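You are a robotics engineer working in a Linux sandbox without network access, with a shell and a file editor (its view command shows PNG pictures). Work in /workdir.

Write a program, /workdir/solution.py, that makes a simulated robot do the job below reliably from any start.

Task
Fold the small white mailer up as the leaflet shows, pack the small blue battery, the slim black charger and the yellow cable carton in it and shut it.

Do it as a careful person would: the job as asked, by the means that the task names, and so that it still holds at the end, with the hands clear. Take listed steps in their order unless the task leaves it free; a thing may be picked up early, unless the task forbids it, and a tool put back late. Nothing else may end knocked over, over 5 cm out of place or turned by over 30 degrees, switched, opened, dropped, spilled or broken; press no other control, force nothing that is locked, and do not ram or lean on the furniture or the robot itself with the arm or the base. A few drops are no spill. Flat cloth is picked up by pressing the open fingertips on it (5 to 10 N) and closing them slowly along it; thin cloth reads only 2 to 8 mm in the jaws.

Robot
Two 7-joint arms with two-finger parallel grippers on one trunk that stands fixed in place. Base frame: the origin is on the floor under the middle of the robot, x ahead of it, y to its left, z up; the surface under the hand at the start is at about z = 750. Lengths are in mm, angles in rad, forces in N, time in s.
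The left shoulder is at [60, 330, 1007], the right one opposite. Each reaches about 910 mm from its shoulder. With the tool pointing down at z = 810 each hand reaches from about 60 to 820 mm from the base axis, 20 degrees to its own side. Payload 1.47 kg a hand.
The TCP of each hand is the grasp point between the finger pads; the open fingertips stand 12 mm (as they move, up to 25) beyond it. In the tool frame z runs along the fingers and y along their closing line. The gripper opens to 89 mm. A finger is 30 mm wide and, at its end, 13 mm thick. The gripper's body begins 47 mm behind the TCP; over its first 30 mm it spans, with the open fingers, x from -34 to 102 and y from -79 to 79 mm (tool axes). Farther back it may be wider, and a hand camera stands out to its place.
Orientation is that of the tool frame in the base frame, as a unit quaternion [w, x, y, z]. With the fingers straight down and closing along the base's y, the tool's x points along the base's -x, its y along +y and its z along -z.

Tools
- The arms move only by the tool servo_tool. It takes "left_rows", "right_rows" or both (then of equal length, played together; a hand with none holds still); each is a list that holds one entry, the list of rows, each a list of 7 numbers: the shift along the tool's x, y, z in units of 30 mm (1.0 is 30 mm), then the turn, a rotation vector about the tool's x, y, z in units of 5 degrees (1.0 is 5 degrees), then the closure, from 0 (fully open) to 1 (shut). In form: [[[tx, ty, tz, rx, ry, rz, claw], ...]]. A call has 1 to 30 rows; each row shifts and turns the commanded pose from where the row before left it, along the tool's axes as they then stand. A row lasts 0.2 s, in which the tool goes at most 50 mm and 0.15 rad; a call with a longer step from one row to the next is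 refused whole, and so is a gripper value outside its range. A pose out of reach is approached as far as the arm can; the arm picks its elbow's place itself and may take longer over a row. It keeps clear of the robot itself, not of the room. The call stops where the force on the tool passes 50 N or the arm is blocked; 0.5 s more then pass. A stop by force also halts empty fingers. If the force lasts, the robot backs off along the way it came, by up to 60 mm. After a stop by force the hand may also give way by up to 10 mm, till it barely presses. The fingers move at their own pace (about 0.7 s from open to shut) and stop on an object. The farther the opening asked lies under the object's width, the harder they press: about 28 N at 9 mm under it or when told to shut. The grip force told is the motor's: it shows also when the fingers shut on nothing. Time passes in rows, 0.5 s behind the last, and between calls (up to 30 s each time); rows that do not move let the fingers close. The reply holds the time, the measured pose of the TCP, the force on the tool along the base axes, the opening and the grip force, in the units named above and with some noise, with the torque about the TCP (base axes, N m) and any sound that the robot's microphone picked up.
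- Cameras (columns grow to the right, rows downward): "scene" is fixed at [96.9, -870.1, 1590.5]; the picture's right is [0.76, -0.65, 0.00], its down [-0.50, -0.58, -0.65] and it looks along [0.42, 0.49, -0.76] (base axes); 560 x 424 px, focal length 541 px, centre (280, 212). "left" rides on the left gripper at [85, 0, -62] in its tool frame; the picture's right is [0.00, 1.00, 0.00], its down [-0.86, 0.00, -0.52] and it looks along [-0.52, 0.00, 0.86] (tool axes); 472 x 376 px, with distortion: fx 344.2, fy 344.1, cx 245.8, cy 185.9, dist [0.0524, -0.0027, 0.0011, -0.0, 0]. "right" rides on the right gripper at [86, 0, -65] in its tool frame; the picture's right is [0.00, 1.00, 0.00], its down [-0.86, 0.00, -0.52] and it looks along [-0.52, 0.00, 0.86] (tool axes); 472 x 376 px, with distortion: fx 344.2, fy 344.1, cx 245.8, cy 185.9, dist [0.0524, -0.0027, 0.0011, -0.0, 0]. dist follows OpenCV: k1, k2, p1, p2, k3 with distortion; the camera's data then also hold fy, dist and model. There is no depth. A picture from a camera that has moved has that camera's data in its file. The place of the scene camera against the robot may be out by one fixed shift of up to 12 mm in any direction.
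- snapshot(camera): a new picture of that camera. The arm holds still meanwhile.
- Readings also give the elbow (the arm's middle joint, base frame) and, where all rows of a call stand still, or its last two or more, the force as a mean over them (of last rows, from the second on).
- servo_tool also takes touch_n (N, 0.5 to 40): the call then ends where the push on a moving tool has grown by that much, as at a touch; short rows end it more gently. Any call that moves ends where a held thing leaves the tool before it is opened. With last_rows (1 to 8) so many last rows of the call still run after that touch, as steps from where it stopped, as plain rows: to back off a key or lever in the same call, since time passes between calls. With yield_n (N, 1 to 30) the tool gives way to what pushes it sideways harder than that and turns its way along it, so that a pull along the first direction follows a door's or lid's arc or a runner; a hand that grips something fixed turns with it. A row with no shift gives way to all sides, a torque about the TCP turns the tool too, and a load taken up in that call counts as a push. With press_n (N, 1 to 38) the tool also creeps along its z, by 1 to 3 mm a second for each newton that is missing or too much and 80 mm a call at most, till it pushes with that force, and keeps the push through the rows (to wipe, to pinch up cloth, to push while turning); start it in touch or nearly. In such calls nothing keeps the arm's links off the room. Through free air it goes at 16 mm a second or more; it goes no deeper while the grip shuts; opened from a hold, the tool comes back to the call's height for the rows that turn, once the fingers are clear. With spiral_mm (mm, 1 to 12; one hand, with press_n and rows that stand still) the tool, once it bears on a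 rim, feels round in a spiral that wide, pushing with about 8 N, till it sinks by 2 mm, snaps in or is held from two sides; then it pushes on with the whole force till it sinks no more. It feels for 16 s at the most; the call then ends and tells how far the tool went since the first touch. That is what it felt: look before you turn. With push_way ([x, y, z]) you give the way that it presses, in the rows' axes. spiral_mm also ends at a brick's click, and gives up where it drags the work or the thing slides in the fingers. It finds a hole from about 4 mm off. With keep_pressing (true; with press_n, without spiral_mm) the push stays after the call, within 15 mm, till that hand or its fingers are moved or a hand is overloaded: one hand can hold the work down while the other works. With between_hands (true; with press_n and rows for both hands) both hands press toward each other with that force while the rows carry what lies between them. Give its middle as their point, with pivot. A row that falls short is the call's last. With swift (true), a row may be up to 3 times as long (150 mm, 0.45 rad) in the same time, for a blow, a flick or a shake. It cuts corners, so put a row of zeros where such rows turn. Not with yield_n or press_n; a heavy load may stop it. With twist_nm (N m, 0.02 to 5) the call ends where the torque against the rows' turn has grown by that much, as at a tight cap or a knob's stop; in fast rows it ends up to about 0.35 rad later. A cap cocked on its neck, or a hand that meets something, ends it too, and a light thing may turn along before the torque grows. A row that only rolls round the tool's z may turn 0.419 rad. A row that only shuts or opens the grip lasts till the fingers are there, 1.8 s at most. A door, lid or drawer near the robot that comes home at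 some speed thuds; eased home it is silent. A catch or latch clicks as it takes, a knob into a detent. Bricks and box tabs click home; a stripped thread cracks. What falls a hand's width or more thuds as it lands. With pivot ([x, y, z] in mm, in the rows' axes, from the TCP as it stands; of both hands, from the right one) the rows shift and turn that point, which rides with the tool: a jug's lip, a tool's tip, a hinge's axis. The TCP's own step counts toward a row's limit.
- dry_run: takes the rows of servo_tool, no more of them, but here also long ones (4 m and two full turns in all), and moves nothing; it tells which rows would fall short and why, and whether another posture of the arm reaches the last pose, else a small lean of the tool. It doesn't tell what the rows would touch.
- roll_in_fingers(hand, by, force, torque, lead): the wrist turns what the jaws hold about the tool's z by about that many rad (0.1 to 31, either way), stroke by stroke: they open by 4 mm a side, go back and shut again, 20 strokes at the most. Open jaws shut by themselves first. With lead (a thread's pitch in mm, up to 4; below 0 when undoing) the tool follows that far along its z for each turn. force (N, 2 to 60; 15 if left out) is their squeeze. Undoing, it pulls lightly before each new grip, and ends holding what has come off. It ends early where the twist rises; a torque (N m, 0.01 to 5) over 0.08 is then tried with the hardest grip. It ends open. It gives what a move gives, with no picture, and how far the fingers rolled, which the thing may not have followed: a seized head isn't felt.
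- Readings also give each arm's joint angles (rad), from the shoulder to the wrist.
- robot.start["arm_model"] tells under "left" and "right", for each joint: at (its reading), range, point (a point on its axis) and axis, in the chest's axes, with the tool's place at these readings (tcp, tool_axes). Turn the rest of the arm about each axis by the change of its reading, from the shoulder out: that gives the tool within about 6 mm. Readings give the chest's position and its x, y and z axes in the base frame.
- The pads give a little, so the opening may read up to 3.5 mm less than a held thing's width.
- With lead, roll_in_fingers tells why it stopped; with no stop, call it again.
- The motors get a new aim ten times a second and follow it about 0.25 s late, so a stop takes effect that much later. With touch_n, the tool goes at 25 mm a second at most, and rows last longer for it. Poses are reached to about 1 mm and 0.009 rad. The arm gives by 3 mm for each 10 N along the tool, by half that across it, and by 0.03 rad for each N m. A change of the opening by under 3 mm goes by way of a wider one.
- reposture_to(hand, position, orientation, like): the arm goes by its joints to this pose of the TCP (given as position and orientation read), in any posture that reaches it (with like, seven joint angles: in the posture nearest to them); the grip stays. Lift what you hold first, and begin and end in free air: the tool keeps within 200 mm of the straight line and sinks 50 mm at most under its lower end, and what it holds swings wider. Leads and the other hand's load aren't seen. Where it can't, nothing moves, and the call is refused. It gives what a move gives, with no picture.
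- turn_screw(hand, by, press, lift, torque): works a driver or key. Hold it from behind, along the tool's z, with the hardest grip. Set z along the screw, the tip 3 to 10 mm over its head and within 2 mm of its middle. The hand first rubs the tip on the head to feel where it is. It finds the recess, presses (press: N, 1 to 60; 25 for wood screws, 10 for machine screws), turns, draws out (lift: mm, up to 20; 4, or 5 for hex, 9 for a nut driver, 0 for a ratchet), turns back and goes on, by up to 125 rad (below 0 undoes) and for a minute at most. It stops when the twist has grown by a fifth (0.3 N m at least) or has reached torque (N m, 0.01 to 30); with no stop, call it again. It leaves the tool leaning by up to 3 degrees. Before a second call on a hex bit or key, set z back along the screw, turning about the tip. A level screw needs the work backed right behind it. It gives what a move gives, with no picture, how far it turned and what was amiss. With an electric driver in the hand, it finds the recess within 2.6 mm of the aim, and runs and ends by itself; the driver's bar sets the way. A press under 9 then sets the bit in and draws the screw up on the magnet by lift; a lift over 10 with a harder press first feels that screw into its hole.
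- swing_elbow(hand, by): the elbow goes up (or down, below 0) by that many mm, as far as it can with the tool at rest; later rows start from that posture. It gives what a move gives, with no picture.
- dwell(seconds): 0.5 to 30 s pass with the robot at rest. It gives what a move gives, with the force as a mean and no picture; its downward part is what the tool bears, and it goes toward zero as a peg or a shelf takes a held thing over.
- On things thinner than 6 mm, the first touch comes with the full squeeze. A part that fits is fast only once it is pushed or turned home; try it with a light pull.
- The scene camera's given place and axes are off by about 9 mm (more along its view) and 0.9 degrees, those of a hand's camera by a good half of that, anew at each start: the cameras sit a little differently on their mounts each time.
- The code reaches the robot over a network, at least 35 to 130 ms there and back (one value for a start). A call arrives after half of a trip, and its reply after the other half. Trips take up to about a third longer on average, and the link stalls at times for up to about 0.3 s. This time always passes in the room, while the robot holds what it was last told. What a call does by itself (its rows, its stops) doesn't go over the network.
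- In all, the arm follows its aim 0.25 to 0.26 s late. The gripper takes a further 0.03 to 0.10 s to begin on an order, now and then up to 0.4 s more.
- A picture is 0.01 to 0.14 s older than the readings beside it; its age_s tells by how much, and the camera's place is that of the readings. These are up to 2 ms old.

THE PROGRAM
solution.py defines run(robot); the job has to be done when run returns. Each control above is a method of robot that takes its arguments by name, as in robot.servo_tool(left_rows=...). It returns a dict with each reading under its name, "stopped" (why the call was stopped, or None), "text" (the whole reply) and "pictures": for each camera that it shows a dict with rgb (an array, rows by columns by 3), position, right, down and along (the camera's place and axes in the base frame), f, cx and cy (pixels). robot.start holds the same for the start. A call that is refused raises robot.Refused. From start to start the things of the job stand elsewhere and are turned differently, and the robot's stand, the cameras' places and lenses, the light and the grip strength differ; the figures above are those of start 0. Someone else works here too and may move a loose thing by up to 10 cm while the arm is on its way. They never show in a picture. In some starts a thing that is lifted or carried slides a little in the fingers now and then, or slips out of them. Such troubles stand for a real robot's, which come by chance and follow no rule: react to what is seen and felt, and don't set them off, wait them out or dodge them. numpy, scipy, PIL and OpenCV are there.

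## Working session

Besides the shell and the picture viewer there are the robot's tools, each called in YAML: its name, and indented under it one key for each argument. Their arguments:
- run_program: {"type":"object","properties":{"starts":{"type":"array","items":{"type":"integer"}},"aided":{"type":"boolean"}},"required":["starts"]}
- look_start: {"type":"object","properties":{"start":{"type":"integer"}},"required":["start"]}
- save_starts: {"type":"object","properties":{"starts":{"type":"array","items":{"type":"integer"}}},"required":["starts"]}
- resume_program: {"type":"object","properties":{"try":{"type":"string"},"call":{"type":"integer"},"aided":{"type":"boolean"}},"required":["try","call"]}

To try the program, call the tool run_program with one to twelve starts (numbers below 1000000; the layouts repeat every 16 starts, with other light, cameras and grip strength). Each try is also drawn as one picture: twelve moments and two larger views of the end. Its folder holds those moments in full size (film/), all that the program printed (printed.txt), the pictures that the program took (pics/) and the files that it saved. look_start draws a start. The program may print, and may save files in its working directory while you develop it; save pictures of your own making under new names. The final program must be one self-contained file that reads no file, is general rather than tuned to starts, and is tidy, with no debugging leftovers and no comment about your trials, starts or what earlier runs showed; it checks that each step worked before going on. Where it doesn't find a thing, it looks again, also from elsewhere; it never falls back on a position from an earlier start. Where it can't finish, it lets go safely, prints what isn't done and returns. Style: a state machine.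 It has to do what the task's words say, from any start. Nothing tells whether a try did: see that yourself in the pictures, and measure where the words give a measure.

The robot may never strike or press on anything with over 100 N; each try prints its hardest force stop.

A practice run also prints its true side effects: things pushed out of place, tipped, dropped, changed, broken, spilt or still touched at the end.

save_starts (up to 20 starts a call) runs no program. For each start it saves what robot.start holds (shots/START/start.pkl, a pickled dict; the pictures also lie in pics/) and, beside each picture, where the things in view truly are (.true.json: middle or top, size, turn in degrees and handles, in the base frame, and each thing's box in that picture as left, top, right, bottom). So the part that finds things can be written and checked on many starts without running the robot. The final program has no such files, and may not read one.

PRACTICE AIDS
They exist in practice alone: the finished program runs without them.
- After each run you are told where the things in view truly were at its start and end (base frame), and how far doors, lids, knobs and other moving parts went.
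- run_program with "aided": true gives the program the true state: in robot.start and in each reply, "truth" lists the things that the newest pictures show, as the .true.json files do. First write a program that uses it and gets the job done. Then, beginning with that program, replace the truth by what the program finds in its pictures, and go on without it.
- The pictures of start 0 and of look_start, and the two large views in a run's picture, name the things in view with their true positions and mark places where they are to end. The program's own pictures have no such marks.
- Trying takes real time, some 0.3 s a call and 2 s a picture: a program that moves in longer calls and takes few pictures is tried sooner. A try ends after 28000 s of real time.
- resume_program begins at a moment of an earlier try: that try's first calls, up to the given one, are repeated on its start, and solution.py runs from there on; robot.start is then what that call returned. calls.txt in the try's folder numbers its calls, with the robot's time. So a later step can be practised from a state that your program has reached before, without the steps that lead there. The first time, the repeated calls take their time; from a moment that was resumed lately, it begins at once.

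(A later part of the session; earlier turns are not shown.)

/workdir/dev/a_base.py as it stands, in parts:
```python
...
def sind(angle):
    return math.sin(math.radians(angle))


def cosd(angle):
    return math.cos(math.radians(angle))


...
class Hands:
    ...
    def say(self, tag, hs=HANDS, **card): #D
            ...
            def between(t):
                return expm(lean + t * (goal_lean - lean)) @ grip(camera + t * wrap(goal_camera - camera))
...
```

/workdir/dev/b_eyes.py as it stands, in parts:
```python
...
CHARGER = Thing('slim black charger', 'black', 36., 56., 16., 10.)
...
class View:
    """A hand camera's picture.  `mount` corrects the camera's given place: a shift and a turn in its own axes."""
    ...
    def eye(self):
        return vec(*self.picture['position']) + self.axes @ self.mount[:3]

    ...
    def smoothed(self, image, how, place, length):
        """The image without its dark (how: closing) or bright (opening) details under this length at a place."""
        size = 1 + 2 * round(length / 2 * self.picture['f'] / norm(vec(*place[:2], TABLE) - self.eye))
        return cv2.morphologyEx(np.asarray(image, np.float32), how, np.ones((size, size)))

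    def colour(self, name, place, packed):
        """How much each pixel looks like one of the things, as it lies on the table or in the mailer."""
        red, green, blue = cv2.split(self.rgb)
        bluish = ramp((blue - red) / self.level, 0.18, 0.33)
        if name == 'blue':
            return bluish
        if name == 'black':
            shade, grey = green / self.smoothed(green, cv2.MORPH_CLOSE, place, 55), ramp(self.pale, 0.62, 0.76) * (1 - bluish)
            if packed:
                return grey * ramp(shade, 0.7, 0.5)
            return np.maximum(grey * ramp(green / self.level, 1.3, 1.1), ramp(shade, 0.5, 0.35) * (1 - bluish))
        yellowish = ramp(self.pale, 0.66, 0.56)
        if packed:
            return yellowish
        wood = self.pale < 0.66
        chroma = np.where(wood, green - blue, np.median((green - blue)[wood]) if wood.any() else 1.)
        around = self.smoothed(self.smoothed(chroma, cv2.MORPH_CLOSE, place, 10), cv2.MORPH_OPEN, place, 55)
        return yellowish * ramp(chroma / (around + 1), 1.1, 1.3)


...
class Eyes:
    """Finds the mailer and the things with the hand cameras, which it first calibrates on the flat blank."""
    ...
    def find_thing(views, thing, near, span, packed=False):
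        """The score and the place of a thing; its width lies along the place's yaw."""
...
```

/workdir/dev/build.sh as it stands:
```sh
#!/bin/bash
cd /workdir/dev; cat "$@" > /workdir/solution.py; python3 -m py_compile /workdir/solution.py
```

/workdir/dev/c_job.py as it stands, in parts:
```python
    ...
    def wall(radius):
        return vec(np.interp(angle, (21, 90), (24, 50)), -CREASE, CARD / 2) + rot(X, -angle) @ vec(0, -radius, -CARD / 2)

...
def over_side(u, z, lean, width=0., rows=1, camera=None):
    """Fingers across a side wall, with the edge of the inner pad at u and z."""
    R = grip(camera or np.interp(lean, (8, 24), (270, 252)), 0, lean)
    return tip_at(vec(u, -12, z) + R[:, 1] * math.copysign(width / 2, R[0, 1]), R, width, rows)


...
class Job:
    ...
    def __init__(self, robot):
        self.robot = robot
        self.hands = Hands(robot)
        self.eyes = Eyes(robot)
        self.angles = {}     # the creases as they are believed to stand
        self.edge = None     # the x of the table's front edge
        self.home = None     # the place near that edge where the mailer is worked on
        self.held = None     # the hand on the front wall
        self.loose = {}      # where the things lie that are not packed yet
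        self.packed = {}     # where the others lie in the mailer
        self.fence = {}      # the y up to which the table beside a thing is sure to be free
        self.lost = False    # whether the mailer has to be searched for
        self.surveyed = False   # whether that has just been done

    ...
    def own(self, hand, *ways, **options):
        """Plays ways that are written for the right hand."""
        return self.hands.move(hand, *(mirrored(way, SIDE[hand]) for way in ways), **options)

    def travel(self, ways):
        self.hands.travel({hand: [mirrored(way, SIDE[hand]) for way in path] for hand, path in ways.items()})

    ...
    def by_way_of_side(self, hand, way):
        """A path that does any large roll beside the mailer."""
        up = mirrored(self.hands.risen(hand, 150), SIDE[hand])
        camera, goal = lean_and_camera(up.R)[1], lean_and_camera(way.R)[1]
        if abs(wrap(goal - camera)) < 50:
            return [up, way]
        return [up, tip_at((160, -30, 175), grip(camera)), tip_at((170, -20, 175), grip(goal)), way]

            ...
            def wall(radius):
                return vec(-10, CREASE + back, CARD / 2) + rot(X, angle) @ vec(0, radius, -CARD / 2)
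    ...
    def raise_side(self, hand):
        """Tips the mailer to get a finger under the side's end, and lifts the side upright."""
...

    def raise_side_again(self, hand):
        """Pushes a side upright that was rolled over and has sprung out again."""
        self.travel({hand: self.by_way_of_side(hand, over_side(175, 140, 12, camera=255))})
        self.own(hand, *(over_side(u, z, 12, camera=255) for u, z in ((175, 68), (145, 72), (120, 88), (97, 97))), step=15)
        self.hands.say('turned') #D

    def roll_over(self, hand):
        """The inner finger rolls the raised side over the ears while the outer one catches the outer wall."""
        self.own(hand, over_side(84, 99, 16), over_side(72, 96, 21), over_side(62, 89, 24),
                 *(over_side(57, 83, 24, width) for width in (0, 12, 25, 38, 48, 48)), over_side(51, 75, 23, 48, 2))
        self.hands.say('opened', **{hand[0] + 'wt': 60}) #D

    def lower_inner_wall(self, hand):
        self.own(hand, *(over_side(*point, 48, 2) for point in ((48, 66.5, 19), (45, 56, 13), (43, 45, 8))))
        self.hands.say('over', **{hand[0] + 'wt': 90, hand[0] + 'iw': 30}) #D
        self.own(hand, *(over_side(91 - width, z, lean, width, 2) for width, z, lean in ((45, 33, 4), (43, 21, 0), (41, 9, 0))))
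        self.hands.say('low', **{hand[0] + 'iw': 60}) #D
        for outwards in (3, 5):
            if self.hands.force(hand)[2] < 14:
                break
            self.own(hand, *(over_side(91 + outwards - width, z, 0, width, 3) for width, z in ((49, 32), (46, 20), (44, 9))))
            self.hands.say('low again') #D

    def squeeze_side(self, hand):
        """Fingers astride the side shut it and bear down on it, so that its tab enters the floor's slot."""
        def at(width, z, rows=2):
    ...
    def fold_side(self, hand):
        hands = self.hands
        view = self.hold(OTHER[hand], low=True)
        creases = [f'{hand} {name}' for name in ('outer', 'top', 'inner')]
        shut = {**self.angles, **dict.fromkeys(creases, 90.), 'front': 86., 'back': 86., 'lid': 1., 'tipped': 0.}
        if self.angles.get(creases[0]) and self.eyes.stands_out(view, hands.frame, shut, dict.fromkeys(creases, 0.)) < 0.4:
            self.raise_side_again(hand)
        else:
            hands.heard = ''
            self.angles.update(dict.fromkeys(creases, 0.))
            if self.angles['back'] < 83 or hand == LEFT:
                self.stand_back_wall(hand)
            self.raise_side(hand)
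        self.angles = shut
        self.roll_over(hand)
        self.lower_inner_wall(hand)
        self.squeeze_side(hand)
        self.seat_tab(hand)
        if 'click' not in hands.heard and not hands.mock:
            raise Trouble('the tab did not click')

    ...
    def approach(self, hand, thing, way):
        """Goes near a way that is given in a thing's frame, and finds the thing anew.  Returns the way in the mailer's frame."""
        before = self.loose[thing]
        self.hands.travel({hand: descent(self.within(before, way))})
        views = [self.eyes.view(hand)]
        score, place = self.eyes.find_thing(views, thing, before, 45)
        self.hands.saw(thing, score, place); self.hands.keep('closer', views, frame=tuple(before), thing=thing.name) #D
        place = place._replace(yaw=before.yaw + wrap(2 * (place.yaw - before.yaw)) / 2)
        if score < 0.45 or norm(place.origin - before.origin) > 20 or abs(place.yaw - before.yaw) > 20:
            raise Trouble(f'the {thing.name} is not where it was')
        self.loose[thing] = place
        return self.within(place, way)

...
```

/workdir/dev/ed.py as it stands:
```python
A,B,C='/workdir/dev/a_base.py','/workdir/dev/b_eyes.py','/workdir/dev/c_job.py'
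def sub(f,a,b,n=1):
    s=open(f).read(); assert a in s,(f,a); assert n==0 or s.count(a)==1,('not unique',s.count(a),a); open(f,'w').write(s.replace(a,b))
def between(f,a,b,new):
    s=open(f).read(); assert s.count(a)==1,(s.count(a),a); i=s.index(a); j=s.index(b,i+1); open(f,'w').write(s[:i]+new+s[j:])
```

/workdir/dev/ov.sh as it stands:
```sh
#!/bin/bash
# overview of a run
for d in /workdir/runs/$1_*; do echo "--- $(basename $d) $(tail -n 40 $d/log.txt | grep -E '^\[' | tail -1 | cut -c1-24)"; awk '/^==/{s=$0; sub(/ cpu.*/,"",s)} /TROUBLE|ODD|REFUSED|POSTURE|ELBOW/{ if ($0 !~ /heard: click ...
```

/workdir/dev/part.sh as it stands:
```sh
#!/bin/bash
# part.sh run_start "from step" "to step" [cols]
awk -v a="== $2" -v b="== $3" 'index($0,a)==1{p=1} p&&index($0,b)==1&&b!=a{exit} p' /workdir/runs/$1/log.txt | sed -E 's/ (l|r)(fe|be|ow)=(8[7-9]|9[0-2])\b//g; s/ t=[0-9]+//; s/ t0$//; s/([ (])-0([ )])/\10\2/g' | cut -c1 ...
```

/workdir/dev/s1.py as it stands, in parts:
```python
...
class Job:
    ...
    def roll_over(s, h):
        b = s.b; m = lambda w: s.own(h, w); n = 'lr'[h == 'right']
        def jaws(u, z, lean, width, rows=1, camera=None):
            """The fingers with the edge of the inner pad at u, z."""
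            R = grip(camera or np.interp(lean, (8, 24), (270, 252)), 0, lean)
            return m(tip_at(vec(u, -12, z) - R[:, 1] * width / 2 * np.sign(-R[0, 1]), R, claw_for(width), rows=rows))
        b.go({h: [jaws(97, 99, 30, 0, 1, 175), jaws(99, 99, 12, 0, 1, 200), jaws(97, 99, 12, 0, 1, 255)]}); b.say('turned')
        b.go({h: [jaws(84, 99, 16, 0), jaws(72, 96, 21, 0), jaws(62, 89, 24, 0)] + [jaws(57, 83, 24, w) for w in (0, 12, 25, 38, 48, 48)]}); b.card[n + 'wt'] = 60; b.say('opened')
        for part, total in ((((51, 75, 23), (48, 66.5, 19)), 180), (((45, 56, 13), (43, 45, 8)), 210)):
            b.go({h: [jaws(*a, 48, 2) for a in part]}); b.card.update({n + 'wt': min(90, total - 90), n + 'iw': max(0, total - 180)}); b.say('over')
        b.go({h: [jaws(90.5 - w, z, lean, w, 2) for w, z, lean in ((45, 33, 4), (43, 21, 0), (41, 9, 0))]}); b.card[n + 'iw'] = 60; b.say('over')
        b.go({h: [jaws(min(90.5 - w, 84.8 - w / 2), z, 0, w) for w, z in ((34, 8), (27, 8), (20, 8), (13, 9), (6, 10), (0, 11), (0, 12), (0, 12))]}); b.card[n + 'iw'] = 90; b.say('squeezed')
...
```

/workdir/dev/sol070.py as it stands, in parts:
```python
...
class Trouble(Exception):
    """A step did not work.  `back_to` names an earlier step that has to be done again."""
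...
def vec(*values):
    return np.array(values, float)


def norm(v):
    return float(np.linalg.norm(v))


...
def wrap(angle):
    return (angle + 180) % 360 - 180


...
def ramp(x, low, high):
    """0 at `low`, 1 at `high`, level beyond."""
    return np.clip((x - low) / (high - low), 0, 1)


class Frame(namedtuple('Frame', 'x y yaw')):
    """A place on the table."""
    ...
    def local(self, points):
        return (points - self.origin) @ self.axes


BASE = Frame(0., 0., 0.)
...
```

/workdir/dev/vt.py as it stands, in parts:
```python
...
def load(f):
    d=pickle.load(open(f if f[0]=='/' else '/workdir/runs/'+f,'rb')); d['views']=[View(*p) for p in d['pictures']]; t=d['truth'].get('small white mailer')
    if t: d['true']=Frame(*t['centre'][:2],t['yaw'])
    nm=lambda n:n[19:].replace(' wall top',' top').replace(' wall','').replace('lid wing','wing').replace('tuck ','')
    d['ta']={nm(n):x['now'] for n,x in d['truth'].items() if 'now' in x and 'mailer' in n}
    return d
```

```bash
cd /workdir && cat > dev/vb.py <<'E'
"""variants of the black colour on all kept pictures"""
import sys; exec(open('/workdir/dev/vt.py').read())
from multiprocessing import Pool
def err(p,t): return p.x-t['centre'][0],p.y-t['centre'][1],wrap(2*(p.yaw-t['yaw']))/2
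VAR=[eval(a) for a in sys.argv[1:]]
def make(b0,b1,g0,g1,s0=.5,s1=.35):
    def colour(self,name,place,packed):
        red, green, blue = cv2.split(self.rgb)
        nb = ramp((blue - red) / self.level, b1, b0)
        shade, grey = green / self.smoothed(green, cv2.MORPH_CLOSE, place, 55), ramp(self.pale, g0, g1) * nb
        if packed: return grey * ramp(shade, 0.7, 0.5)
        return np.maximum(grey * ramp(green / self.level, 1.3, 1.1), ramp(shade, s0, s1) * nb)
    return colour
def one(f):
    d=load(f); out=[]; th=CHARGER; t=d['truth'].get(th.name)
    if not t: return out
    for k,var in enumerate(VAR):
        View.colour=make(*var)
        if 'closer' in f:
            if d['thing']==th.name and norm(vec(*t['centre'][:2])-d['frame'][:2])<15: s,p=Eyes.find_thing(d['views'],th,Frame(*d['frame']),45); out.append(('closer',k,f[14:-4],s,*err(p,t)))
        elif 'seek' in f:
            if t['centre'][0]<d['frame'][0]+60 and abs(t['centre'][1]-d['frame'][1])<90: continue
            s,p=max(Eyes.find_thing([v],th,(d['edge']+200,v.eye[1]),280) for v in d['views']); out.append(('seek',k,f[14:-4],s,*err(p,t)))
        elif 'true' in d and abs(d['true'].local(d['views'][0].eye)[0])<30 and d['angles'].get('right outer') and not d['angles'].get('flap') and d['hands'][d['views'][0].hand][2]<15:
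            if norm(d['true'].local(vec(*t['centre']))[:2])<70 and t['centre'][2]<790:
                s,p=Eyes.find_thing(d['views'],th,d['true'],70,packed=True); out.append(('inside',k,f[14:-4],s,*err(p,t)))
    return out
if __name__=='__main__':
    cv2.setNumThreads(1)
    fs=[f for r in('06[6-9]','07[06]') for k in('closer','look') for f in glob.glob(f'/workdir/runs/{r}*/{k}_*.pkl')]
    fs+=[sorted(g)[0] for r in glob.glob('/workdir/runs/06[6-9]*')+glob.glob('/workdir/runs/07[06]*') for g in [glob.glob(r+'/seek_*.pkl')] if g]
    R=sum(Pool(2).map(one,fs,4),[])
    for k in sorted({r[:2] for r in R}):
        r=[x for x in R if x[:2]==k]; a=np.array([x[3:7] for x in r]); E=np.hypot(a[:,1],a[:,2])+abs(a[:,3])/2
        print(k[0],VAR[k[1]],len(r),'score mean %.2f'%a[:,0].mean(),'low',np.sort(a[:,0])[:4].round(2),'err median %.1f'%np.median(E),'high',np.sort(E)[-4:].round(1),r[int(E.argmax())][2])
E
time python3 dev/vb.py "(.18,.33,.62,.76)" "(.3,.45,.62,.76)" "(.3,.45,.7,.88)" "(.3,.45,.78,.95)"
```

```text
closer (0.18, 0.33, 0.62, 0.76) 82 score mean 0.81 low [0.46 0.46 0.47 0.48] err median 3.7 high [41.3 46.5 58.9 60.7] 076_start71/closer_242
closer (0.3, 0.45, 0.62, 0.76) 82 score mean 0.82 low [0.48 0.52 0.53 0.56] err median 3.7 high [11. 11. 12. 13.] 076_start71/closer_231
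closer (0.3, 0.45, 0.7, 0.88) 82 score mean 0.85 low [0.68 0.69 0.7  0.7 ] err median 3.9 high [7.8 7.8 8.3 9.6] 076_start71/closer_209
closer (0.3, 0.45, 0.78, 0.95) 82 score mean 0.85 low [0.73 0.8  0.8  0.81] err median 4.5 high [7.5 7.8 8.5 9.5] 076_start74/closer_217
inside (0.18, 0.33, 0.62, 0.76) 75 score mean 0.84 low [0.45 0.65 0.69 0.7 ] err median 2.2 high [ 4.   4.2  5.  34.5] 068_start43/look_261
inside (0.3, 0.45, 0.62, 0.76) 75 score mean 0.84 low [0.45 0.65 0.69 0.7 ] err median 2.2 high [ 4.   4.2  5.  34.5] 068_start43/look_261
inside (0.3, 0.45, 0.7, 0.88) 75 score mean 0.84 low [0.44 0.65 0.71 0.72] err median 2.2 high [ 3.8  4.   6.5 34.5] 068_start43/look_261
inside (0.3, 0.45, 0.78, 0.95) 75 score mean 0.84 low [0.42 0.62 0.63 0.65] err median 2.2 high [ 3.8  3.8  4.  34.5] 068_start43/look_261
seek (0.18, 0.33, 0.62, 0.76) 38 score mean 0.85 low [0.74 0.76 0.76 0.79] err median 3.5 high [5.8 5.8 6.8 8.8] 068_start38/seek_201
seek (0.3, 0.45, 0.62, 0.76) 38 score mean 0.85 low [0.74 0.76 0.79 0.79] err median 3.5 high [5.8 5.8 6.8 8.8] 068_start38/seek_201
seek (0.3, 0.45, 0.7, 0.88) 38 score mean 0.83 low [0.75 0.76 0.79 0.79] err median 4.0 high [6.9 7.4 7.7 8.8] 068_start38/seek_201
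seek (0.3, 0.45, 0.78, 0.95) 38 score mean 0.81 low [0.7  0.73 0.76 0.77] err median 4.5 high [7.3 7.4 7.7 8.8] 068_start38/seek_201
real	5m56.330s
user	10m16.765s
sys	0m16.252s
```

```bash
cd /workdir && PYTHONPATH=dev python3 - <<'E'
from ed import *
sub(B,"""        bluish = ramp((blue - red) / self.level, 0.18, 0.33)
        if name == 'blue':
            return bluish
        if name == 'black':
            shade, grey = green / self.smoothed(green, cv2.MORPH_CLOSE, place, 55), ramp(self.pale, 0.62, 0.76) * (1 - bluish)
            if packed:
                return grey * ramp(shade, 0.7, 0.5)
            return np.maximum(grey * ramp(green / self.level, 1.3, 1.1), ramp(shade, 0.5, 0.35) * (1 - bluish))
""","""        blueness = (blue - red) / self.level
        if name == 'blue':
            return ramp(blueness, 0.2, 0.35)
        if name == 'black':
            shade, grey = green / self.smoothed(green, cv2.MORPH_CLOSE, place, 55), ramp(self.pale, 0.72, 0.9)
            dark = grey * ramp(shade, 0.7, 0.5) if packed else \\
                np.maximum(grey * ramp(green / self.level, 1.3, 1.1), ramp(shade, 0.5, 0.35))
            return dark * ramp(blueness, 0.45, 0.3)
""")
sub(C,"""            raise Trouble(f'the {thing.name} is not where it was')
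        self.loose[thing] = place""","""            missed, self.missed = self.missed, before
            if norm(missed.origin - before.origin) > 6:
                raise Trouble(f'the {thing.name} is not where it was')
            place = before   # a new search has found it there again, so it is the close view that misleads
        self.loose[thing] = place""")
sub(C,"""        self.lost = False    # whether""","""        self.missed = BASE   # the last place where a close look did not show a thing
        self.lost = False    # whether""")
E
dev/part.sh 076_start67 "pack the cable" "fold the left wing" 120 | grep -v "saw" | cut -c1-130 | head -60; dev/ov.sh 076 | cut -c1-170 | head -40
```

```text
== pack the cable carton cpu 48
drag yellow cable carton [ 685. -326.  138.] [ 620. -271.  138.] 10.75 [0, 20]
[240] dragged r(233 251 25)F(2 3 8) lwt=90 M(0 -2 1) y0
grasp yellow cable carton 26 48
[246] gripped r(225 238 7)F(0 0 -0)w40.1 lwt=90 M(0 -2 1) y0
   ODD 248 ['heard: thud', 'stopped in row 15 (right hand): the held thing left the tool; the commanded pose is now the 
   [251] look share 0.88 moved (-1.1 -0.5 0.1) at [382.0, -41.0, -91.0] {'front': 87, 'back': 87, 'lid': 0, 'tipped': 0}
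TROUBLE the yellow cable carton is not in the fingers
[251] trouble l(-220 10 245)F(-1 -1 0) r(2 15 254)F(0 -1 1) bw=86 fw=86 liw=89 lwt=90 riw=87 M(0 -2 1) y0
== pack the cable carton cpu 55
drag yellow cable carton [ 478. -133.   30.] [ 560. -276.   30.] -16.779814475934288 [-12, -4]
[274] dragged r(229 168 22)F(-3 -4 13) bw=86 lwt=90 riw=87 M(0 -2 1) y0
grasp yellow cable carton 25 119
TROUBLE the fingers met the top of the yellow cable carton
[279] trouble l(-220 9 246)F(0 -1 0) r(227 182 13)F(0 -1 0)w63.7 bw=86 lwt=90 riw=87 M(0 -2 1) y0
== pack the cable carton cpu 68
grasp yellow cable carton 33 120
[293] gripped r(235 260 6)F(0 0 -0)w39.9 lwt=90 M(0 -2 1) y0
   [296] look share 0.87 moved (-0.4 -0.7 0.2) at [382.0, -41.0, -91.0] {'front': 87, 'back': 87, 'lid': -1, 'tipped': 0
[298] down r(15 5 12)F(2 0 0)w39.9 bw=86 fw=86 liw=89 riw=87 rwt=93 M(0 -2 1) y0
   [301] look share 0.85 moved (0.5 -0.5 0.3) at [382.0, -42.0, -91.0] {'front': 87, 'back': 87, 'lid': 1, 'tipped': 0} 
packed [52.  1.  1.]
== pack the battery cpu 75
grasp small blue battery 76 48
[309] gripped l(-240 182 9)F(0 0 -2)w55.5 liw=89 lwt=90 rwt=93 M(0 -2 1) y-0
   ODD 310 ['stopped in row 8 (left hand): the held thing left the tool; the commanded pose is now the measured one'] 
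TROUBLE the small blue battery is not in the fingers
[312] trouble l(-258 195 232)F(-1 0 0) r(219 10 246)F(0 0 0) bw=86 lwt=90 riw=87 rwt=93 M(0 -2 1) y-0
== pack the battery cpu 77
grasp small blue battery 83 57
[327] gripped l(-235 182 7)F(0 0 -1)w54.9 bw=86 liw=89 lwt=90 M(0 -2 1) y-0
   ODD 328 ['stopped in row 7 (left hand): the held thing left the tool; the commanded pose is now the measured one'] 
TROUBLE the small blue battery is not in the fingers
[330] trouble l(-255 193 232)F(1 -1 0) r(219 13 244)F(-1 0 -0) bw=86 fw=86 lwt=90 riw=87 M(0 -2 1) y-0
== pack the battery cpu 80
grasp small blue battery 82 58
[345] gripped l(-239 189 10)F(0 0 -2)w57.0 liw=89 lwt=90 riw=87 M(0 -2 1) y-0
   [348] look share 0.87 moved (0.8 -1.7 0.0) at [380.0, -43.0, -91.0] {'front': 86, 'back': 87, 'lid': 1, 'tipped': 0} 
[350] down l(-2 2 21)F(-1 1 -1)w55.3 bw=86 fw=86 liw=89 lwt=90 riw=87 rwt=93 M(0 -2 1) y-0
   [353] look share 0.95 moved (0.5 -1.8 0.0) at [380.0, -43.0, -91.0] {'front': 86, 'back': 87, 'lid': 1, 'tipped': 0} 
packed [-1.  4. -1.]
--- 076_start65 [343] end t=708 l(-145 6
--- 076_start66 [333] end t=684 l(-147 6
shut the lid:   POSTURE [ -7.  -1.   9. 127.  47.  78. -45.] [-22.  -1.  24. 127.  47.  78. -45.]
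--- 076_start67 [426] end t=852 l(-147 6
pack the cable carton:TROUBLE the yellow cable carton is not in the fingers
pack the cable carton:TROUBLE the fingers met the top of the yellow cable carton
pack the battery:TROUBLE the small blue battery is not in the fingers
pack the battery:TROUBLE the small blue battery is not in the fingers
shut the lid:   POSTURE [  3.   2.   8. 124.  50.  73. -42.] [ -8.   2.  20. 124.  50.  73. -42.]
--- 076_start68 [334] end t=696 l(-147 6
pack the battery:   POSTURE [  29.    2.    0.  103.    9.   92. -152.] [  16.    3.   14.  103.    9.   92. -152.]
fold the right wing:   POSTURE [ 58.  -1.   0. 126.  -5.  52. -28.] [ 24.  -1.  34. 126.  -5.  52. -29.]
--- 076_start69 [336] end t=708 l(-147 6
fold the back wall:   POSTURE [ 30.  -3.   0. 117.  -0.  66. 110.] [ 17.  -3.  12. 116.   1.  67. 109.]
--- 076_start70 [336] end t=742 l(-145 7
--- 076_start71 [253] trouble t=531 l(-2
pack the charger:TROUBLE the slim black charger is not where it was
pack the charger:TROUBLE the slim black charger is not where it was
pack the charger:TROUBLE the slim black charger is not where it was
pack the charger:TROUBLE the slim black charger is not where it was
pack the charger:TROUBLE the slim black charger is not where it was
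Not done: pack the charger, pack the cable carton, pack the 
--- 076_start72 [342] end t=730 l(-144 6
pack the charger:TROUBLE there was nothing under the fingers
--- 076_start73 [378] end t=785 l(-147 8
pack the cable carton:TROUBLE the yellow cable carton is not in the fingers
pack the battery:TROUBLE the small blue battery is not in the fingers
--- 076_start74 [347] end t=690 l(-146 6
--- 076_start75 [348] end t=765 l(-146 8
pack the charger:TROUBLE there was nothing under the fingers
--- 076_start78 [345] end t=691 l(-146 6
shut the lid:   POSTURE [  4.   0.   7. 127.  51.  72. -41.] [ -7.   0.  19. 127.  51.  72. -42.]
```

```bash
cd /workdir && cat dev/x2.py; grep -v "look share\|POSTURE" runs/074_start60/log.txt | cut -c1-175 | head -24; echo; grep -v "look share\|POSTURE" runs/075_start60/log.txt | cut -c1-175 | head -14; echo; dev/part.sh 076_start65 "fold the right side" "pack the charger" 175 | grep -A7 raised
```

```text
def begin(robot, held=None, **angles):
    job = Job(robot); hands = job.hands
    for h in HANDS: job.eyes.view(h)
    t = hands.truth['small white mailer']; hands.frame = Frame(*t['centre'][:2], t['yaw']); job.home = Frame(max(380, hands.frame.x), hands.frame.y, SQUARE); job.edge = 280
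    job.angles = angles
    if held: job.held = Hold(held, Stance(SIDE[held], 50, 8.5, 0, 7, 4), vec(hands.tip(held)[0], -CREASE - .6, 0))
    hands.say('begin')
    return job

BOX = {'front': 86., 'back': 86., 'lid': 1., **{f'{h} {n}': 90. for h in HANDS for n in ('outer', 'top', 'inner', 'front ear', 'back ear')}}
def attempts(job, step, *args):
    for _ in range(3):
        try:
            log('== go'); step(*args); log('DONE'); return
        except (Trouble, job.robot.Refused) as trouble:
            log('TROUBLE', trouble); job.hands.say('trouble'); job.withdraw()
            if job.lost: job.survey()

def mounts(job, run):
    job.eyes.mount['left'][:], job.eyes.mount['right'][:] = run

def run(robot):
    if robot.start['clock'] > 600:
        job = begin(robot, **{**BOX, 'left wing': 90., 'right wing': 90., 'flap': 45.}); hands = job.hands
        mounts(job, M59); job.edge = 380
        say, frame, count = hands.say, hands.frame, []
        def spoil(tag, *a, **k):
            say(tag, *a, **k)
            if tag == 'under' and not count: count.append(1); hands.frame = Frame(*frame.world(vec(0, -16, 0))[:2], frame.yaw)
            if tag == 'free': hands.frame = frame
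        hands.say = spoil
        attempts(job, job.shut_lid)
    else:
        job = begin(robot, LEFT, **BOX); mounts(job, M60)
        job.own(RIGHT, over_side(45, 75, 8, 48, 3), over_side(50, 110, 8, 48, 3))
        job.withdraw(); job.hands.say('withdrawn')
        attempts(job, job.fold_side, RIGHT)
M59 = [0.3, 2.9, 2.9, -5.6, -0.4, 0.6], [4.8, -3.9, 2.3, -2.9, 1.2, 0.5]
M60 = [-4.2, 1.3, 1.3, 3.5, -0.4, 3.9], [1.5, -5.2, 17.1, -0.5, 1.5, -2.3]
[2] begin t=369 l(-53 -52 8)F(-1 1 9)w2.6 r(65 -11 43)F(0 -1 2)w48.3 fw=86 lbe=89 lfe=89 liw=92 low=90 lwt=88 rbe=97 rfe=98 riw=20 row=91 rwt=94 M(0 0 1) y0 t0
[4] released t=374 l(-50 -61 99)F(-1 0 0)w42.1 fw=86 lfe=89 liw=92 lwt=87 rbe=92 rfe=94 riw=7 row=58 rwt=54 M(1 -1 1) y0 t0
[8] withdrawn t=380 l(-60 -64 223)F(-0 0 1)w58.0 r(84 -12 223)F(1 -1 -1)w64.5 lfe=89 lwt=87 rbe=92 rfe=94 riw=7 row=51 rwt=48 M(-0 -2 1) y0 t0
== go
[17] pinched t=396 l(-50 -53 8)F(0 0 0)w2.7 bw=85 fw=86 lbe=89 lfe=89 liw=92 low=90 lwt=87 rfe=94 riw=7 M(-0 -1 2) y-0 t0
[20] held t=399 l(-50 -52 8)F(-2 -1 15)w2.7 r(183 -39 190)F(1 1 0) bw=85 fw=86 lbe=89 lfe=89 liw=92 low=90 lwt=87 rfe=94 riw=7 M(-0 0 2) y-0 t0
   stands out right outer 16737 1929.0 9762.0
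[29] beside t=418 l(-49 -52 8)F(-1 -1 14)w2.7 r(114 -24 68)F(-0 -1 -0)w80.5 fw=86 lbe=89 lfe=89 liw=92 low=90 lwt=87 rbe=92 rfe=94 riw=8 row=63 rwt=59 M(1 0 2) y-0 t0
[30] caught t=420 l(-49 -52 8)F(-1 -0 12)w2.7 r(71 -25 72)F(1 -1 -0)w80.5 fw=86 lbe=89 lfe=89 liw=92 low=90 lwt=87 rbe=92 rfe=94 riw=7 row=86 rwt=52 M(1 0 2) y-0 t0
   ODD 31 ['stopped in row 6 (right hand): the force on the tool passed its limit at 50 N (the readings are from after the stop); the commanded pose is now the me'] 
TROUBLE the arm stopped (stopped in row 6 (right hand): the force on the tool passed its limit at 50 N (the readings are from after the stop); the commanded pose is now the me
[31] trouble t=423 l(-49 -52 7)F(-0 0 0)w2.7 r(66 -18 73)F(1 1 3)w52.2 fw=85 lfe=89 liw=92 low=90 lwt=87 rbe=95 rfe=96 riw=13 row=58 rwt=97 M(-0 -1 2) y-0 t0
[32] released t=425 l(-50 -60 99)F(0 -0 0)w41.5 fw=85 lfe=89 liw=92 lwt=87 rbe=94 rfe=96 riw=13 row=58 rwt=97 M(-0 0 1) y-0 t0
== go
[46] pinched t=456 l(-51 -52 9)F(-0 -0 1)w2.7 bw=85 fw=86 lbe=89 lfe=89 liw=92 low=90 lwt=87 rbe=89 rfe=96 M(-0 -0 2) y-0 t0
[50] held t=460 l(-51 -52 8)F(-2 2 11)w3.2 r(183 -38 190)F(0 0 1) bw=85 fw=86 lbe=89 lfe=89 liw=92 low=90 lwt=87 rfe=96 riw=7 M(-0 0 2) y0 t1
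   stands out right outer 16873 1965.0 9855.0
[56] beside t=475 l(-50 -53 8)F(1 -0 14)w2.8 r(113 -26 69)F(0 -0 0)w80.2 fw=86 lbe=89 lfe=89 liw=92 low=90 lwt=87 rbe=89 rfe=96 riw=7 row=60 rwt=64 M(0 -1 2) y0 t1
[57] caught t=477 l(-50 -53 8)F(0 1 12)w2.8 r(70 -24 71)F(2 -0 0)w80.2 fw=85 lbe=89 lfe=89 liw=92 low=90 lwt=87 rbe=89 rfe=96 riw=7 row=87 rwt=57 M(0 -1 2) y0 t0
[58] opened t=480 l(-52 -54 6)F(-1 3 9)w3.3 r(69 -19 68)F(2 -0 3)w53.6 fw=85 lfe=89 liw=92 low=90 lwt=87 rbe=89 rfe=97 riw=7 row=66 rwt=98 M(-3 -1 1) y1 t0
[59] over t=482 l(-52 -53 6)F(-4 5 9)w3.3 r(62 -12 52)F(-2 -7 20)w51.1 fw=87 lfe=89 liw=93 low=90 lwt=87 rbe=127 rfe=118 riw=68 row=83 rwt=47 M(-3 -1 1) y1 t0 tabr(30.4 49.9)
   ODD 60 ['stopped in row 6 (right hand): the force on the tool passed its limit at 52 N (the readings are from after the stop); the commanded pose is now the me'] 
TROUBLE the arm stopped (stopped in row 6 (right hand): the force on the tool passed its limit at 52 N (the readings are from after the stop); the commanded pose is now the me
[60] trouble t=483 l(-50 -53 6)F(2 -0 -1)w2.8 r(49 -10 49)F(-2 -0 7)w42.1 fw=85 lbe=90 lfe=89 liw=93 low=90 lwt=86 rbe=123 rfe=96 riw=76 row=82 rwt=41 M(-1 0 2) y1 t0 tabr(32.

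[2] begin t=369 l(-53 -52 8)F(-1 1 9)w2.6 r(65 -11 43)F(0 -1 2)w48.3 bw=85 fw=86 lbe=89 lfe=89 liw=92 low=90 lwt=88 rfe=98 riw=20 row=91 rwt=94 M(0 0 1) y0 t0
[4] released t=374 l(-50 -61 99)F(0 -0 1)w42.0 fw=86 lfe=89 liw=92 low=90 lwt=88 rfe=94 riw=7 row=58 rwt=54 M(-0 -2 1) y0 t0
[8] withdrawn t=380 l(-59 -64 222)F(1 -0 1)w58.0 r(83 -12 224)F(0 -0 -0)w64.3 fw=86 lfe=89 liw=92 low=90 lwt=88 rfe=94 riw=7 row=51 rwt=48 M(-1 -2 1) y-1 t0
== go
[17] pinched t=394 l(-50 -53 9)F(0 0 0)w2.8 bw=85 fw=86 lfe=89 liw=92 low=90 lwt=88 rfe=94 riw=7 M(0 -0 2) y0 t0
[20] held t=397 l(-50 -52 9)F(1 -1 13)w2.8 r(184 -38 190)F(-0 0 -0) bw=85 fw=86 lfe=89 liw=92 low=90 lwt=87 rfe=94 riw=7 M(0 -0 2) y0 t0
   stands out right outer 17278 2363.0 9906.0
[26] turned t=409 l(-48 -52 8)F(1 1 11)w2.8 r(97 -13 97)F(-0 -0 0) fw=86 lbe=89 lfe=89 liw=92 low=90 lwt=87 rfe=94 riw=7 row=70 rwt=51 M(2 -0 2) y0 t0
[27] opened t=412 l(-48 -52 8)F(1 -1 13)w2.8 r(75 -19 70)F(6 -4 14)w49.4 fw=85 lbe=89 lfe=89 liw=92 low=90 lwt=87 rfe=105 riw=10 row=47 rwt=105 M(2 -0 1) y0 t0
[28] over t=414 l(-50 -51 8)F(-3 2 12)w3.3 r(67 -12 44)F(0 -1 4)w50.1 fw=85 lbe=89 lfe=89 liw=92 low=90 lwt=87 rfe=138 riw=12 row=58 rwt=101 M(-1 2 1) y2 t0
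   ODD 29 ['stopped in row 6 (right hand): the held thing left the tool; the commanded pose is now the measured one'] 
[31] low t=419 l(-50 -51 8)F(-6 3 13)w3.3 r(68 -10 21)F(4 -6 26)w48.0 bw=85 fw=85 lbe=89 lfe=89 liw=92 low=90 lwt=87 rfe=123 riw=14 row=56 rwt=99 M(-1 2 1) y1 t0
[32] low again t=421 l(-50 -51 8)F(-5 3 14)w3.3 r(69 -12 20)F(3 -7 24)w50.8 bw=85 fw=85 lbe=89 lfe=89 liw=92 low=90 lwt=87 rfe=120 riw=14 row=56 rwt=98 M(-1 2 1) y1 t0
[33] low again t=424 l(-50 -51 7)F(-5 3 12)w3.3 r(70 -11 20)F(2 -7 24)w50.8 bw=85 fw=86 lbe=89 lfe=89 liw=92 low=90 lwt=87 rfe=116 riw=17 row=56 rwt=96 M(-1 2 1) y1 t0

[182] raised l(-54 -52 9)F(1 1 9)w3.0 r(90 -20 95)F(1 0 -1) fw=86 liw=91 lwt=88 rfe=96 riw=5 rwt=6 M(-1 -1 2) y0
[183] turned l(-54 -53 9)F(1 1 10)w3.0 r(96 -11 100)F(0 0 1) fw=86 liw=91 lwt=88 rfe=96 riw=4 rwt=5 M(-1 -1 2) y0
[184] opened l(-54 -53 9)F(-1 0 10)w2.7 r(72 -18 68)F(1 0 2)w48.4 fw=86 liw=91 lwt=88 rfe=96 riw=11 rwt=64 M(-2 -1 2) y0
[185] over l(-54 -53 9)F(1 2 10)w3.3 r(66 -11 42)F(0 1 2)w48.4 fw=86 liw=91 lwt=88 rfe=96 riw=20 rwt=96 M(-1 -1 2) y0
[186] low l(-54 -53 9)F(1 1 10)w3.3 r(71 -12 8)F(1 0 4)w40.8 fw=86 liw=91 lwt=88 rfe=93 riw=57 rwt=97 M(-1 -1 2) y0
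[188] squeezed l(-53 -53 9)F(2 0 9)w2.7 r(84 -12 8)F(-1 -3 8)w9.6 fw=86 liw=91 lwt=88 riw=109 rwt=71 M(0 -1 1) y-1 t0 tabl(80.6 0.8) tabr(81.9 2.7)
[189] sq eased l(-53 -53 9)F(2 -1 10)w2.7 r(84 -12 5)F(1 1 0)w9.6 fw=86 liw=91 lwt=88 riw=103 rwt=78 M(-1 -1 2) y-1 t0 tabl(80.6 0.8) tabr(81.8 2.0)
[191] squeezed l(-53 -53 8)F(0 0 10)w2.7 r(84 -12 8)F(1 -2 6)w9.5 fw=86 liw=91 lwt=88 riw=102 rwt=78 M(-1 -1 1) y0 t0 tabl(80.6 0.8) tabr(81.9 1.9)
```

```bash
cd /workdir && PYTHONPATH=dev python3 - <<'E'
from ed import *
between(C,"    def raise_side_again(self, hand):","    def lower_inner_wall",'''    def roll_over(self, hand):
        """The inner finger rolls the raised side over the ears while the outer one catches the outer wall."""
        self.own(hand, over_side(84, 99, 16), over_side(72, 96, 21), over_side(62, 89, 24),
                 *(over_side(57, 83, 24, width) for width in (0, 12, 25, 38, 48, 48)), over_side(51, 75, 23, 48, 2),
                 over_side(48, 66.5, 19, 48, 2))
        self.hands.say('opened', **{hand[0] + 'wt': 60}) #D

    def roll_over_again(self, hand):
        """Brings back a side that has sprung out.  Its creases are soft now, so the outer finger has to lead."""
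        def at(u, z, lean=50, width=80):
            return over_side(u - width * cosd(lean), z + width * sind(lean), lean, width, 2)

        self.travel({hand: self.by_way_of_side(hand, at(215, 90))})
        self.own(hand, at(215, 40), at(175, 38), at(140, 35), at(120, 38), at(105, 40), at(93, 40))
        self.hands.say('caught') #D
        self.own(hand, at(92, 40, 42, 72), at(92, 40, 35, 64), at(92, 41, 28, 56), at(92, 42, 22, 50))
        self.hands.say('opened', **{hand[0] + 'wt': 60}) #D

''')
sub(C,"((48, 66.5, 19), (45, 56, 13), (43, 45, 8))","((45, 56, 13), (43, 45, 8))")
sub(C,"""            self.raise_side_again(hand)
        else:""","""            self.roll_over_again(hand)
        else:""")
sub(C,"""            self.raise_side(hand)
        self.angles = shut
        self.roll_over(hand)
""","""            self.raise_side(hand)
            self.roll_over(hand)
        self.angles = shut
""")
sub('dev/x2.py',"for _ in range(3):","for _ in range(1):")
E
grep -n -A22 "def fold_side" dev/c_job.py | tail -16; dev/build.sh a_base.py b_eyes.py c_job.py x2.py; grep -n "opened\|over \|low \|squeezed" runs/070_start60/log.txt | cut -c1-140
```

```text
648-        else:
649-            hands.heard = ''
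650-            self.angles.update(dict.fromkeys(creases, 0.))
651-            if self.angles['back'] < 83 or hand == LEFT:
652-                self.stand_back_wall(hand)
653-            self.raise_side(hand)
654-            self.roll_over(hand)
655-        self.angles = shut
656-        self.lower_inner_wall(hand)
657-        self.squeeze_side(hand)
658-        self.seat_tab(hand)
659-        if 'click' not in hands.heard and not hands.mock:
660-            raise Trouble('the tab did not click')
661-
662-    def fold_wing(self, hand):
663-        R = from_the_side(-10)
19:[30] over t=74 l(-51 -33 40)F(-0 -3 -0) r(3 11 8)F(-3 8 32) fw=128 M(2 1 1) y-1 t0
85:[144] opened t=299 l(-72 -19 67)F(-1 1 2)w48.4 r(51 -52 6)F(1 1 12)w3.0 fw=85 lbe=97 lfe=96 liw=10 low=91 lwt=66 rbe=91 rfe=95 M(-1 0 2) 
86:[145] over t=300 l(-66 -11 42)F(-0 0 2)w48.4 r(51 -52 6)F(-1 1 10)w3.0 bw=86 fw=85 lbe=94 lfe=96 liw=20 low=91 lwt=95 rbe=91 rfe=95 M(-1 
87:[146] low t=302 l(-70 -12 9)F(-0 -1 4)w41.3 r(51 -53 6)F(1 0 11)w3.0 bw=86 fw=86 lbe=91 lfe=94 liw=54 low=90 lwt=96 rbe=91 rfe=95 M(-1 0 
90:[150] squeezed t=310 l(-85 -12 9)F(-2 -3 6)w9.3 r(51 -52 6)F(-0 1 10)w3.0 bw=86 fw=85 lbe=90 lfe=90 liw=100 low=90 lwt=80 rbe=91 rfe=95 M
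105:[179] opened t=366 l(-50 -53 9)F(-1 1 11)w2.8 r(73 -18 66)F(2 1 1)w48.3 fw=86 lfe=89 liw=85 low=90 lwt=94 rbe=95 rfe=95 riw=10 row=91 rw
106:[180] over t=368 l(-50 -53 8)F(1 1 10)w2.8 r(67 -11 43)F(-1 -0 2)w49.0 fw=86 lfe=89 liw=85 low=90 lwt=94 rbe=94 rfe=95 riw=20 row=91 rwt
107:[181] low t=370 l(-50 -53 8)F(1 2 11)w2.8 r(70 -11 9)F(-1 -1 3)w40.7 fw=86 lbe=89 lfe=89 liw=85 low=90 lwt=94 rbe=92 rfe=92 riw=56 row=9
109:[185] squeezed t=378 l(-50 -53 8)F(1 -3 14)w3.3 r(85 -12 10)F(2 -2 11)w9.3 fw=86 lbe=89 lfe=89 liw=85 low=90 lwt=94 rbe=90 rfe=90 riw=10
111:[188] squeezed t=386 l(-50 -53 8)F(2 -0 13)w2.8 r(85 -12 8)F(2 -3 7)w9.3 fw=86 lbe=89 lfe=89 liw=85 low=90 lwt=94 rbe=90 rfe=90 riw=103 
113:[191] squeezed t=393 l(-50 -52 8)F(1 -1 14)w2.8 r(85 -12 9)F(1 -1 7)w9.1 fw=85 lbe=89 lfe=89 liw=85 low=90 lwt=94 rbe=89 rfe=89 riw=102 
123:   [208] saw yellow cable carton 0.95 [591.0, -193.0, 69.0] err 1 1 0
136:drag yellow cable carton [ 591. -193.   69.] [ 599. -149.   69.] 11.32908722138734 [20, 48]
137:   [234] saw yellow cable carton 0.88 [591.0, -195.0, 68.0] err 1 -1 -2
139:grasp yellow cable carton 15 158
140:   [243] saw yellow cable carton 0.88 [597.0, -149.0, 70.0] err -1 0 2
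145:   [254] saw yellow cable carton 0.91 [393.0, 3.0, 90.0] err -1 0 -1
```

```bash
cd /workdir && PYTHONPATH=dev python3 - <<'E'
from ed import *
sub(C,"""            self.raise_side(hand)
            self.roll_over(hand)
        self.angles = shut
""","""            self.raise_side(hand)
            self.angles = shut
            self.roll_over(hand)
""")
E
dev/build.sh a_base.py b_eyes.py c_job.py x2.py
```

```text
(no output)
```

resume_program:
  try: "070_start60"
  call: 181
  aided: true

```text
start 60: the program ran to its end; ended at 454 s after 46 calls; force stops 0; side effects: spares mailer front is still touched; picture: runs/077_start60/film.png
truly, at the start (base frame, mm): small white mailer middle [432.0, 64.0, 751.0], turned -77.0 degrees; small blue battery middle [669.0, 242.0, 759.0], turned 46.0 degrees; small white mailer inside top [436.0, 65.0, 753.0], turned -77.0 degrees; slim black charger middle [610.0, -81.0, 758.0], turned 92.0 degrees; yellow cable carton middle [590.0, -194.0, 758.0], turned -111.0 degrees; small white mailer left outer wall middle [405.0, 181.0, 751.0], turned to -0.0 degrees (shut 90.0, open 0.0); small white mailer left wall top middle [398.0, 215.0, 751.0], turned to -0.0 degrees (shut 90.0, open 0.0); small white mailer left back ear middle [488.0, 187.0, 751.0], turned to 0.0 degrees (shut 90.0, open 0.0); small white mailer left inner wall middle [390.0, 248.0, 751.0], turned to -0.0 degrees (shut 90.0, open 0.0); small white mailer left front ear middle [329.0, 151.0, 751.0], turned to -0.0 degrees (shut 90.0, open 0.0); small white mailer back wall middle [513.0, 82.0, 751.0], turned to -0.0 degrees (shut 90.0, open 0.0); small white mailer left lid wing middle [570.0, 198.0, 751.0], turned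 to 0.0 degrees (shut 90.0, open 0.0); small white mailer front wall middle [351.0, 45.0, 751.0], turned to 0.0 degrees (shut 90.0, open 0.0); small white mailer lid middle [592.0, 100.0, 751.0], turned to -0.0 degrees (shut 90.0, open 0.0); small white mailer right inner wall middle [474.0, -120.0, 751.0], turned to -0.0 degrees (shut 90.0, open 0.0); small white mailer right wall top middle [466.0, -87.0, 751.0], turned to -0.0 degrees (shut 90.0, open 0.0)
truly, at the end (base frame, mm): small white mailer middle [389.0, 50.0, 752.0], turned -89.0 degrees; small blue battery middle [669.0, 242.0, 759.0], turned 46.0 degrees; small white mailer inside top [393.0, 50.0, 753.0], turned -89.0 degrees; slim black charger middle [609.0, -98.0, 758.0], turned 113.0 degrees; yellow cable carton middle [590.0, -194.0, 758.0], turned -111.0 degrees; small white mailer left front ear middle [356.0, 135.0, 783.0], turned to 89.4 degrees (shut 90.0, open 0.0); small white mailer front wall middle [335.0, 49.0, 783.0], turned to 85.4 degrees (shut 90.0, open 0.0); small white mailer left inner wall middle [387.0, 132.0, 784.0], turned to 92.1 degrees (shut 90.0, open 0.0); small white mailer left outer wall middle [387.0, 139.0, 783.0], turned to 89.5 degrees (shut 90.0, open 0.0); small white mailer left wall top middle [387.0, 136.0, 815.0], turned to 87.3 degrees (shut 90.0, open 0.0); small white mailer right lid wing middle [452.0, -48.0, 864.0], turned to 0.4 degrees (shut 90.0, open 0.0); small white mailer right wall top middle [392.0, -35.0, 814.0], turned to 91.1 degrees (shut 90.0, open 0.0); small white mailer left back ear middle [419.0, 136.0, 783.0], turned to 89.4 degrees (shut 90.0, open 0.0); small white mailer lid middle [450.0, 52.0, 864.0], turned to 0.7 degrees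 (shut 90.0, open 0.0); small white mailer tuck flap middle [455.0, 52.0, 942.0], turned to 1.0 degrees (shut 90.0, open 0.0); small white mailer right inner wall middle [391.0, -31.0, 784.0], turned to 88.3 degrees (shut 90.0, open 0.0)
truly, parts that move: small white mailer left outer wall turns from 90 (shut) to 0 (open) degrees: -0 at the start, -0 to 89.5 on the way, 89.5 at the end; small white mailer left wall top turns from 90 (shut) to 0 (open) degrees: -0 at the start, -0 to 87.5 on the way, 87.3 at the end; small white mailer left back ear turns from 90 (shut) to 0 (open) degrees: 0 at the start, 0 to 89.4 on the way, 89.4 at the end; small white mailer left inner wall turns from 90 (shut) to 0 (open) degrees: -0 at the start, -0 to 92.1 on the way, 92.1 at the end; small white mailer left front ear turns from 90 (shut) to 0 (open) degrees: -0 at the start, -0 to 89.4 on the way, 89.4 at the end; small white mailer back wall turns from 90 (shut) to 0 (open) degrees: -0 at the start, -0 to 85.4 on the way, 85.2 at the end; small white mailer left lid wing turns from 90 (shut) to 0 (open) degrees: 0 at the start, 0 to 1.3 on the way, 1.3 at the end; small white mailer front wall turns from 90 (shut) to 0 (open) degrees: 0 at the start, 0 to 86 on the way, 85.4 at the end
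```

```bash
cd /workdir; grep -v "look share\|POSTURE" runs/077_start60/log.txt | cut -c1-185 | sed 's/fw=8. //;s/l[bf]e=.. //g;s/l[iow][wt]=.. //g' | head -24
```

```text
[2] begin t=371 l(-53 -51 8)F(-2 1 9)w2.6 r(69 -10 10)F(3 0 4)w41.5 bw=85 rfe=95 riw=54 row=91 rwt=95 M(0 0 1) y0 t0
[4] released t=376 l(-51 -61 99)F(0 1 0)w41.7 bw=85 rfe=89 riw=25 row=51 rwt=52 M(1 -1 1) y0 t0
[8] withdrawn t=382 l(-60 -64 223)F(-1 0 0)w57.8 r(86 -11 224)F(0 -1 -2)w64.0 bw=85 rfe=89 riw=25 row=51 rwt=52 M(1 -1 1) y0 t0
== go
[17] pinched t=397 l(-50 -52 8)F(-0 -0 1)w2.9 bw=85 rfe=89 riw=25 M(0 1 2) y0 t0
[20] held t=400 l(-50 -52 8)F(2 1 10)w2.9 r(182 -38 189)F(-1 -1 -0) bw=85 rfe=89 riw=25 M(1 -0 2) y0 t1
   stands out right outer 16912 1971.0 9914.0
[29] caught t=420 l(-50 -53 7)F(-0 1 12)w2.9 r(67 -25 72)F(2 -0 2)w79.9 rfe=90 riw=25 row=90 rwt=52 M(1 -1 2) y0 t1
[30] opened t=423 l(-51 -52 7)F(-3 0 13)w3.1 r(68 -21 51)F(3 -1 1)w50.5 rfe=96 riw=32 row=91 rwt=72 M(-1 1 1) y0 t0
[31] over t=425 l(-51 -52 7)F(-1 1 12)w2.8 r(67 -13 41)F(0 -1 0)w47.8 rfe=94 riw=38 row=88 rwt=83 M(-1 -0 2) y0 t0
[32] low t=427 l(-51 -52 7)F(-4 0 13)w2.8 r(71 -12 10)F(1 -1 3)w41.0 bw=85 rfe=90 riw=57 row=89 rwt=96 M(-1 -0 1) y0 t0
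   ODD 33 ['stopped in row 6 (right hand): the held thing left the tool; the commanded pose is now the measured one'] 
[36] squeezed t=435 l(-50 -52 7)F(2 3 10)w2.8 r(85 -11 9)F(0 -5 8)w9.1 bw=85 rfe=90 riw=103 row=90 rwt=77 M(-0 -0 1) y0 t0 tabl(80.6 0.9) tabr(8
[37] sq eased t=438 l(-50 -53 7)F(2 1 12)w2.8 r(85 -12 5)F(-0 -0 0)w10.6 bw=85 rfe=89 riw=101 row=90 rwt=79 M(-0 -1 2) y0 t0 tabl(80.6 0.9) tabr
[39] squeezed t=443 l(-51 -53 6)F(2 1 10)w3.1 r(85 -11 9)F(0 -2 7)w9.1 bw=85 rfe=89 riw=100 row=90 rwt=80 M(-0 -1 1) y-1 t0 tabl(80.7 0.9) tabr(
   ODD 40 ['heard: click'] 
[40] sq eased t=446 l(-51 -53 6)F(1 1 11)w3.1 r(85 -12 6)F(-1 -0 0)w9.6 bw=85 rfe=89 riw=100 row=90 rwt=81 M(-0 -1 2) y-1 t0 tabl(80.7 0.9) tabr
[43] press t=450 l(-51 -53 6)F(1 1 10)w3.1 r(85 -7 66)F(-0 -1 2) rfe=89 riw=98 row=90 rwt=81 M(-0 -2 1) y-1 t0 tabl(80.7 0.9) tabr(80.6 1.7)
[44] press t=451 l(-51 -53 6)F(1 2 10)w3.1 r(84 -7 66)F(0 -2 10) rfe=90 riw=96 row=90 rwt=84 M(-0 -2 1) y-1 t0 tabl(80.7 0.9) tabr(80.7 1.3)
[45] press t=452 l(-51 -53 6)F(2 3 10)w3.1 r(84 -7 65)F(0 -8 17) rfe=90 riw=88 row=90 rwt=91 M(-0 -2 1) y-1 t0 tabl(80.7 0.9) tabr(80.7 0.3)
DONE
```

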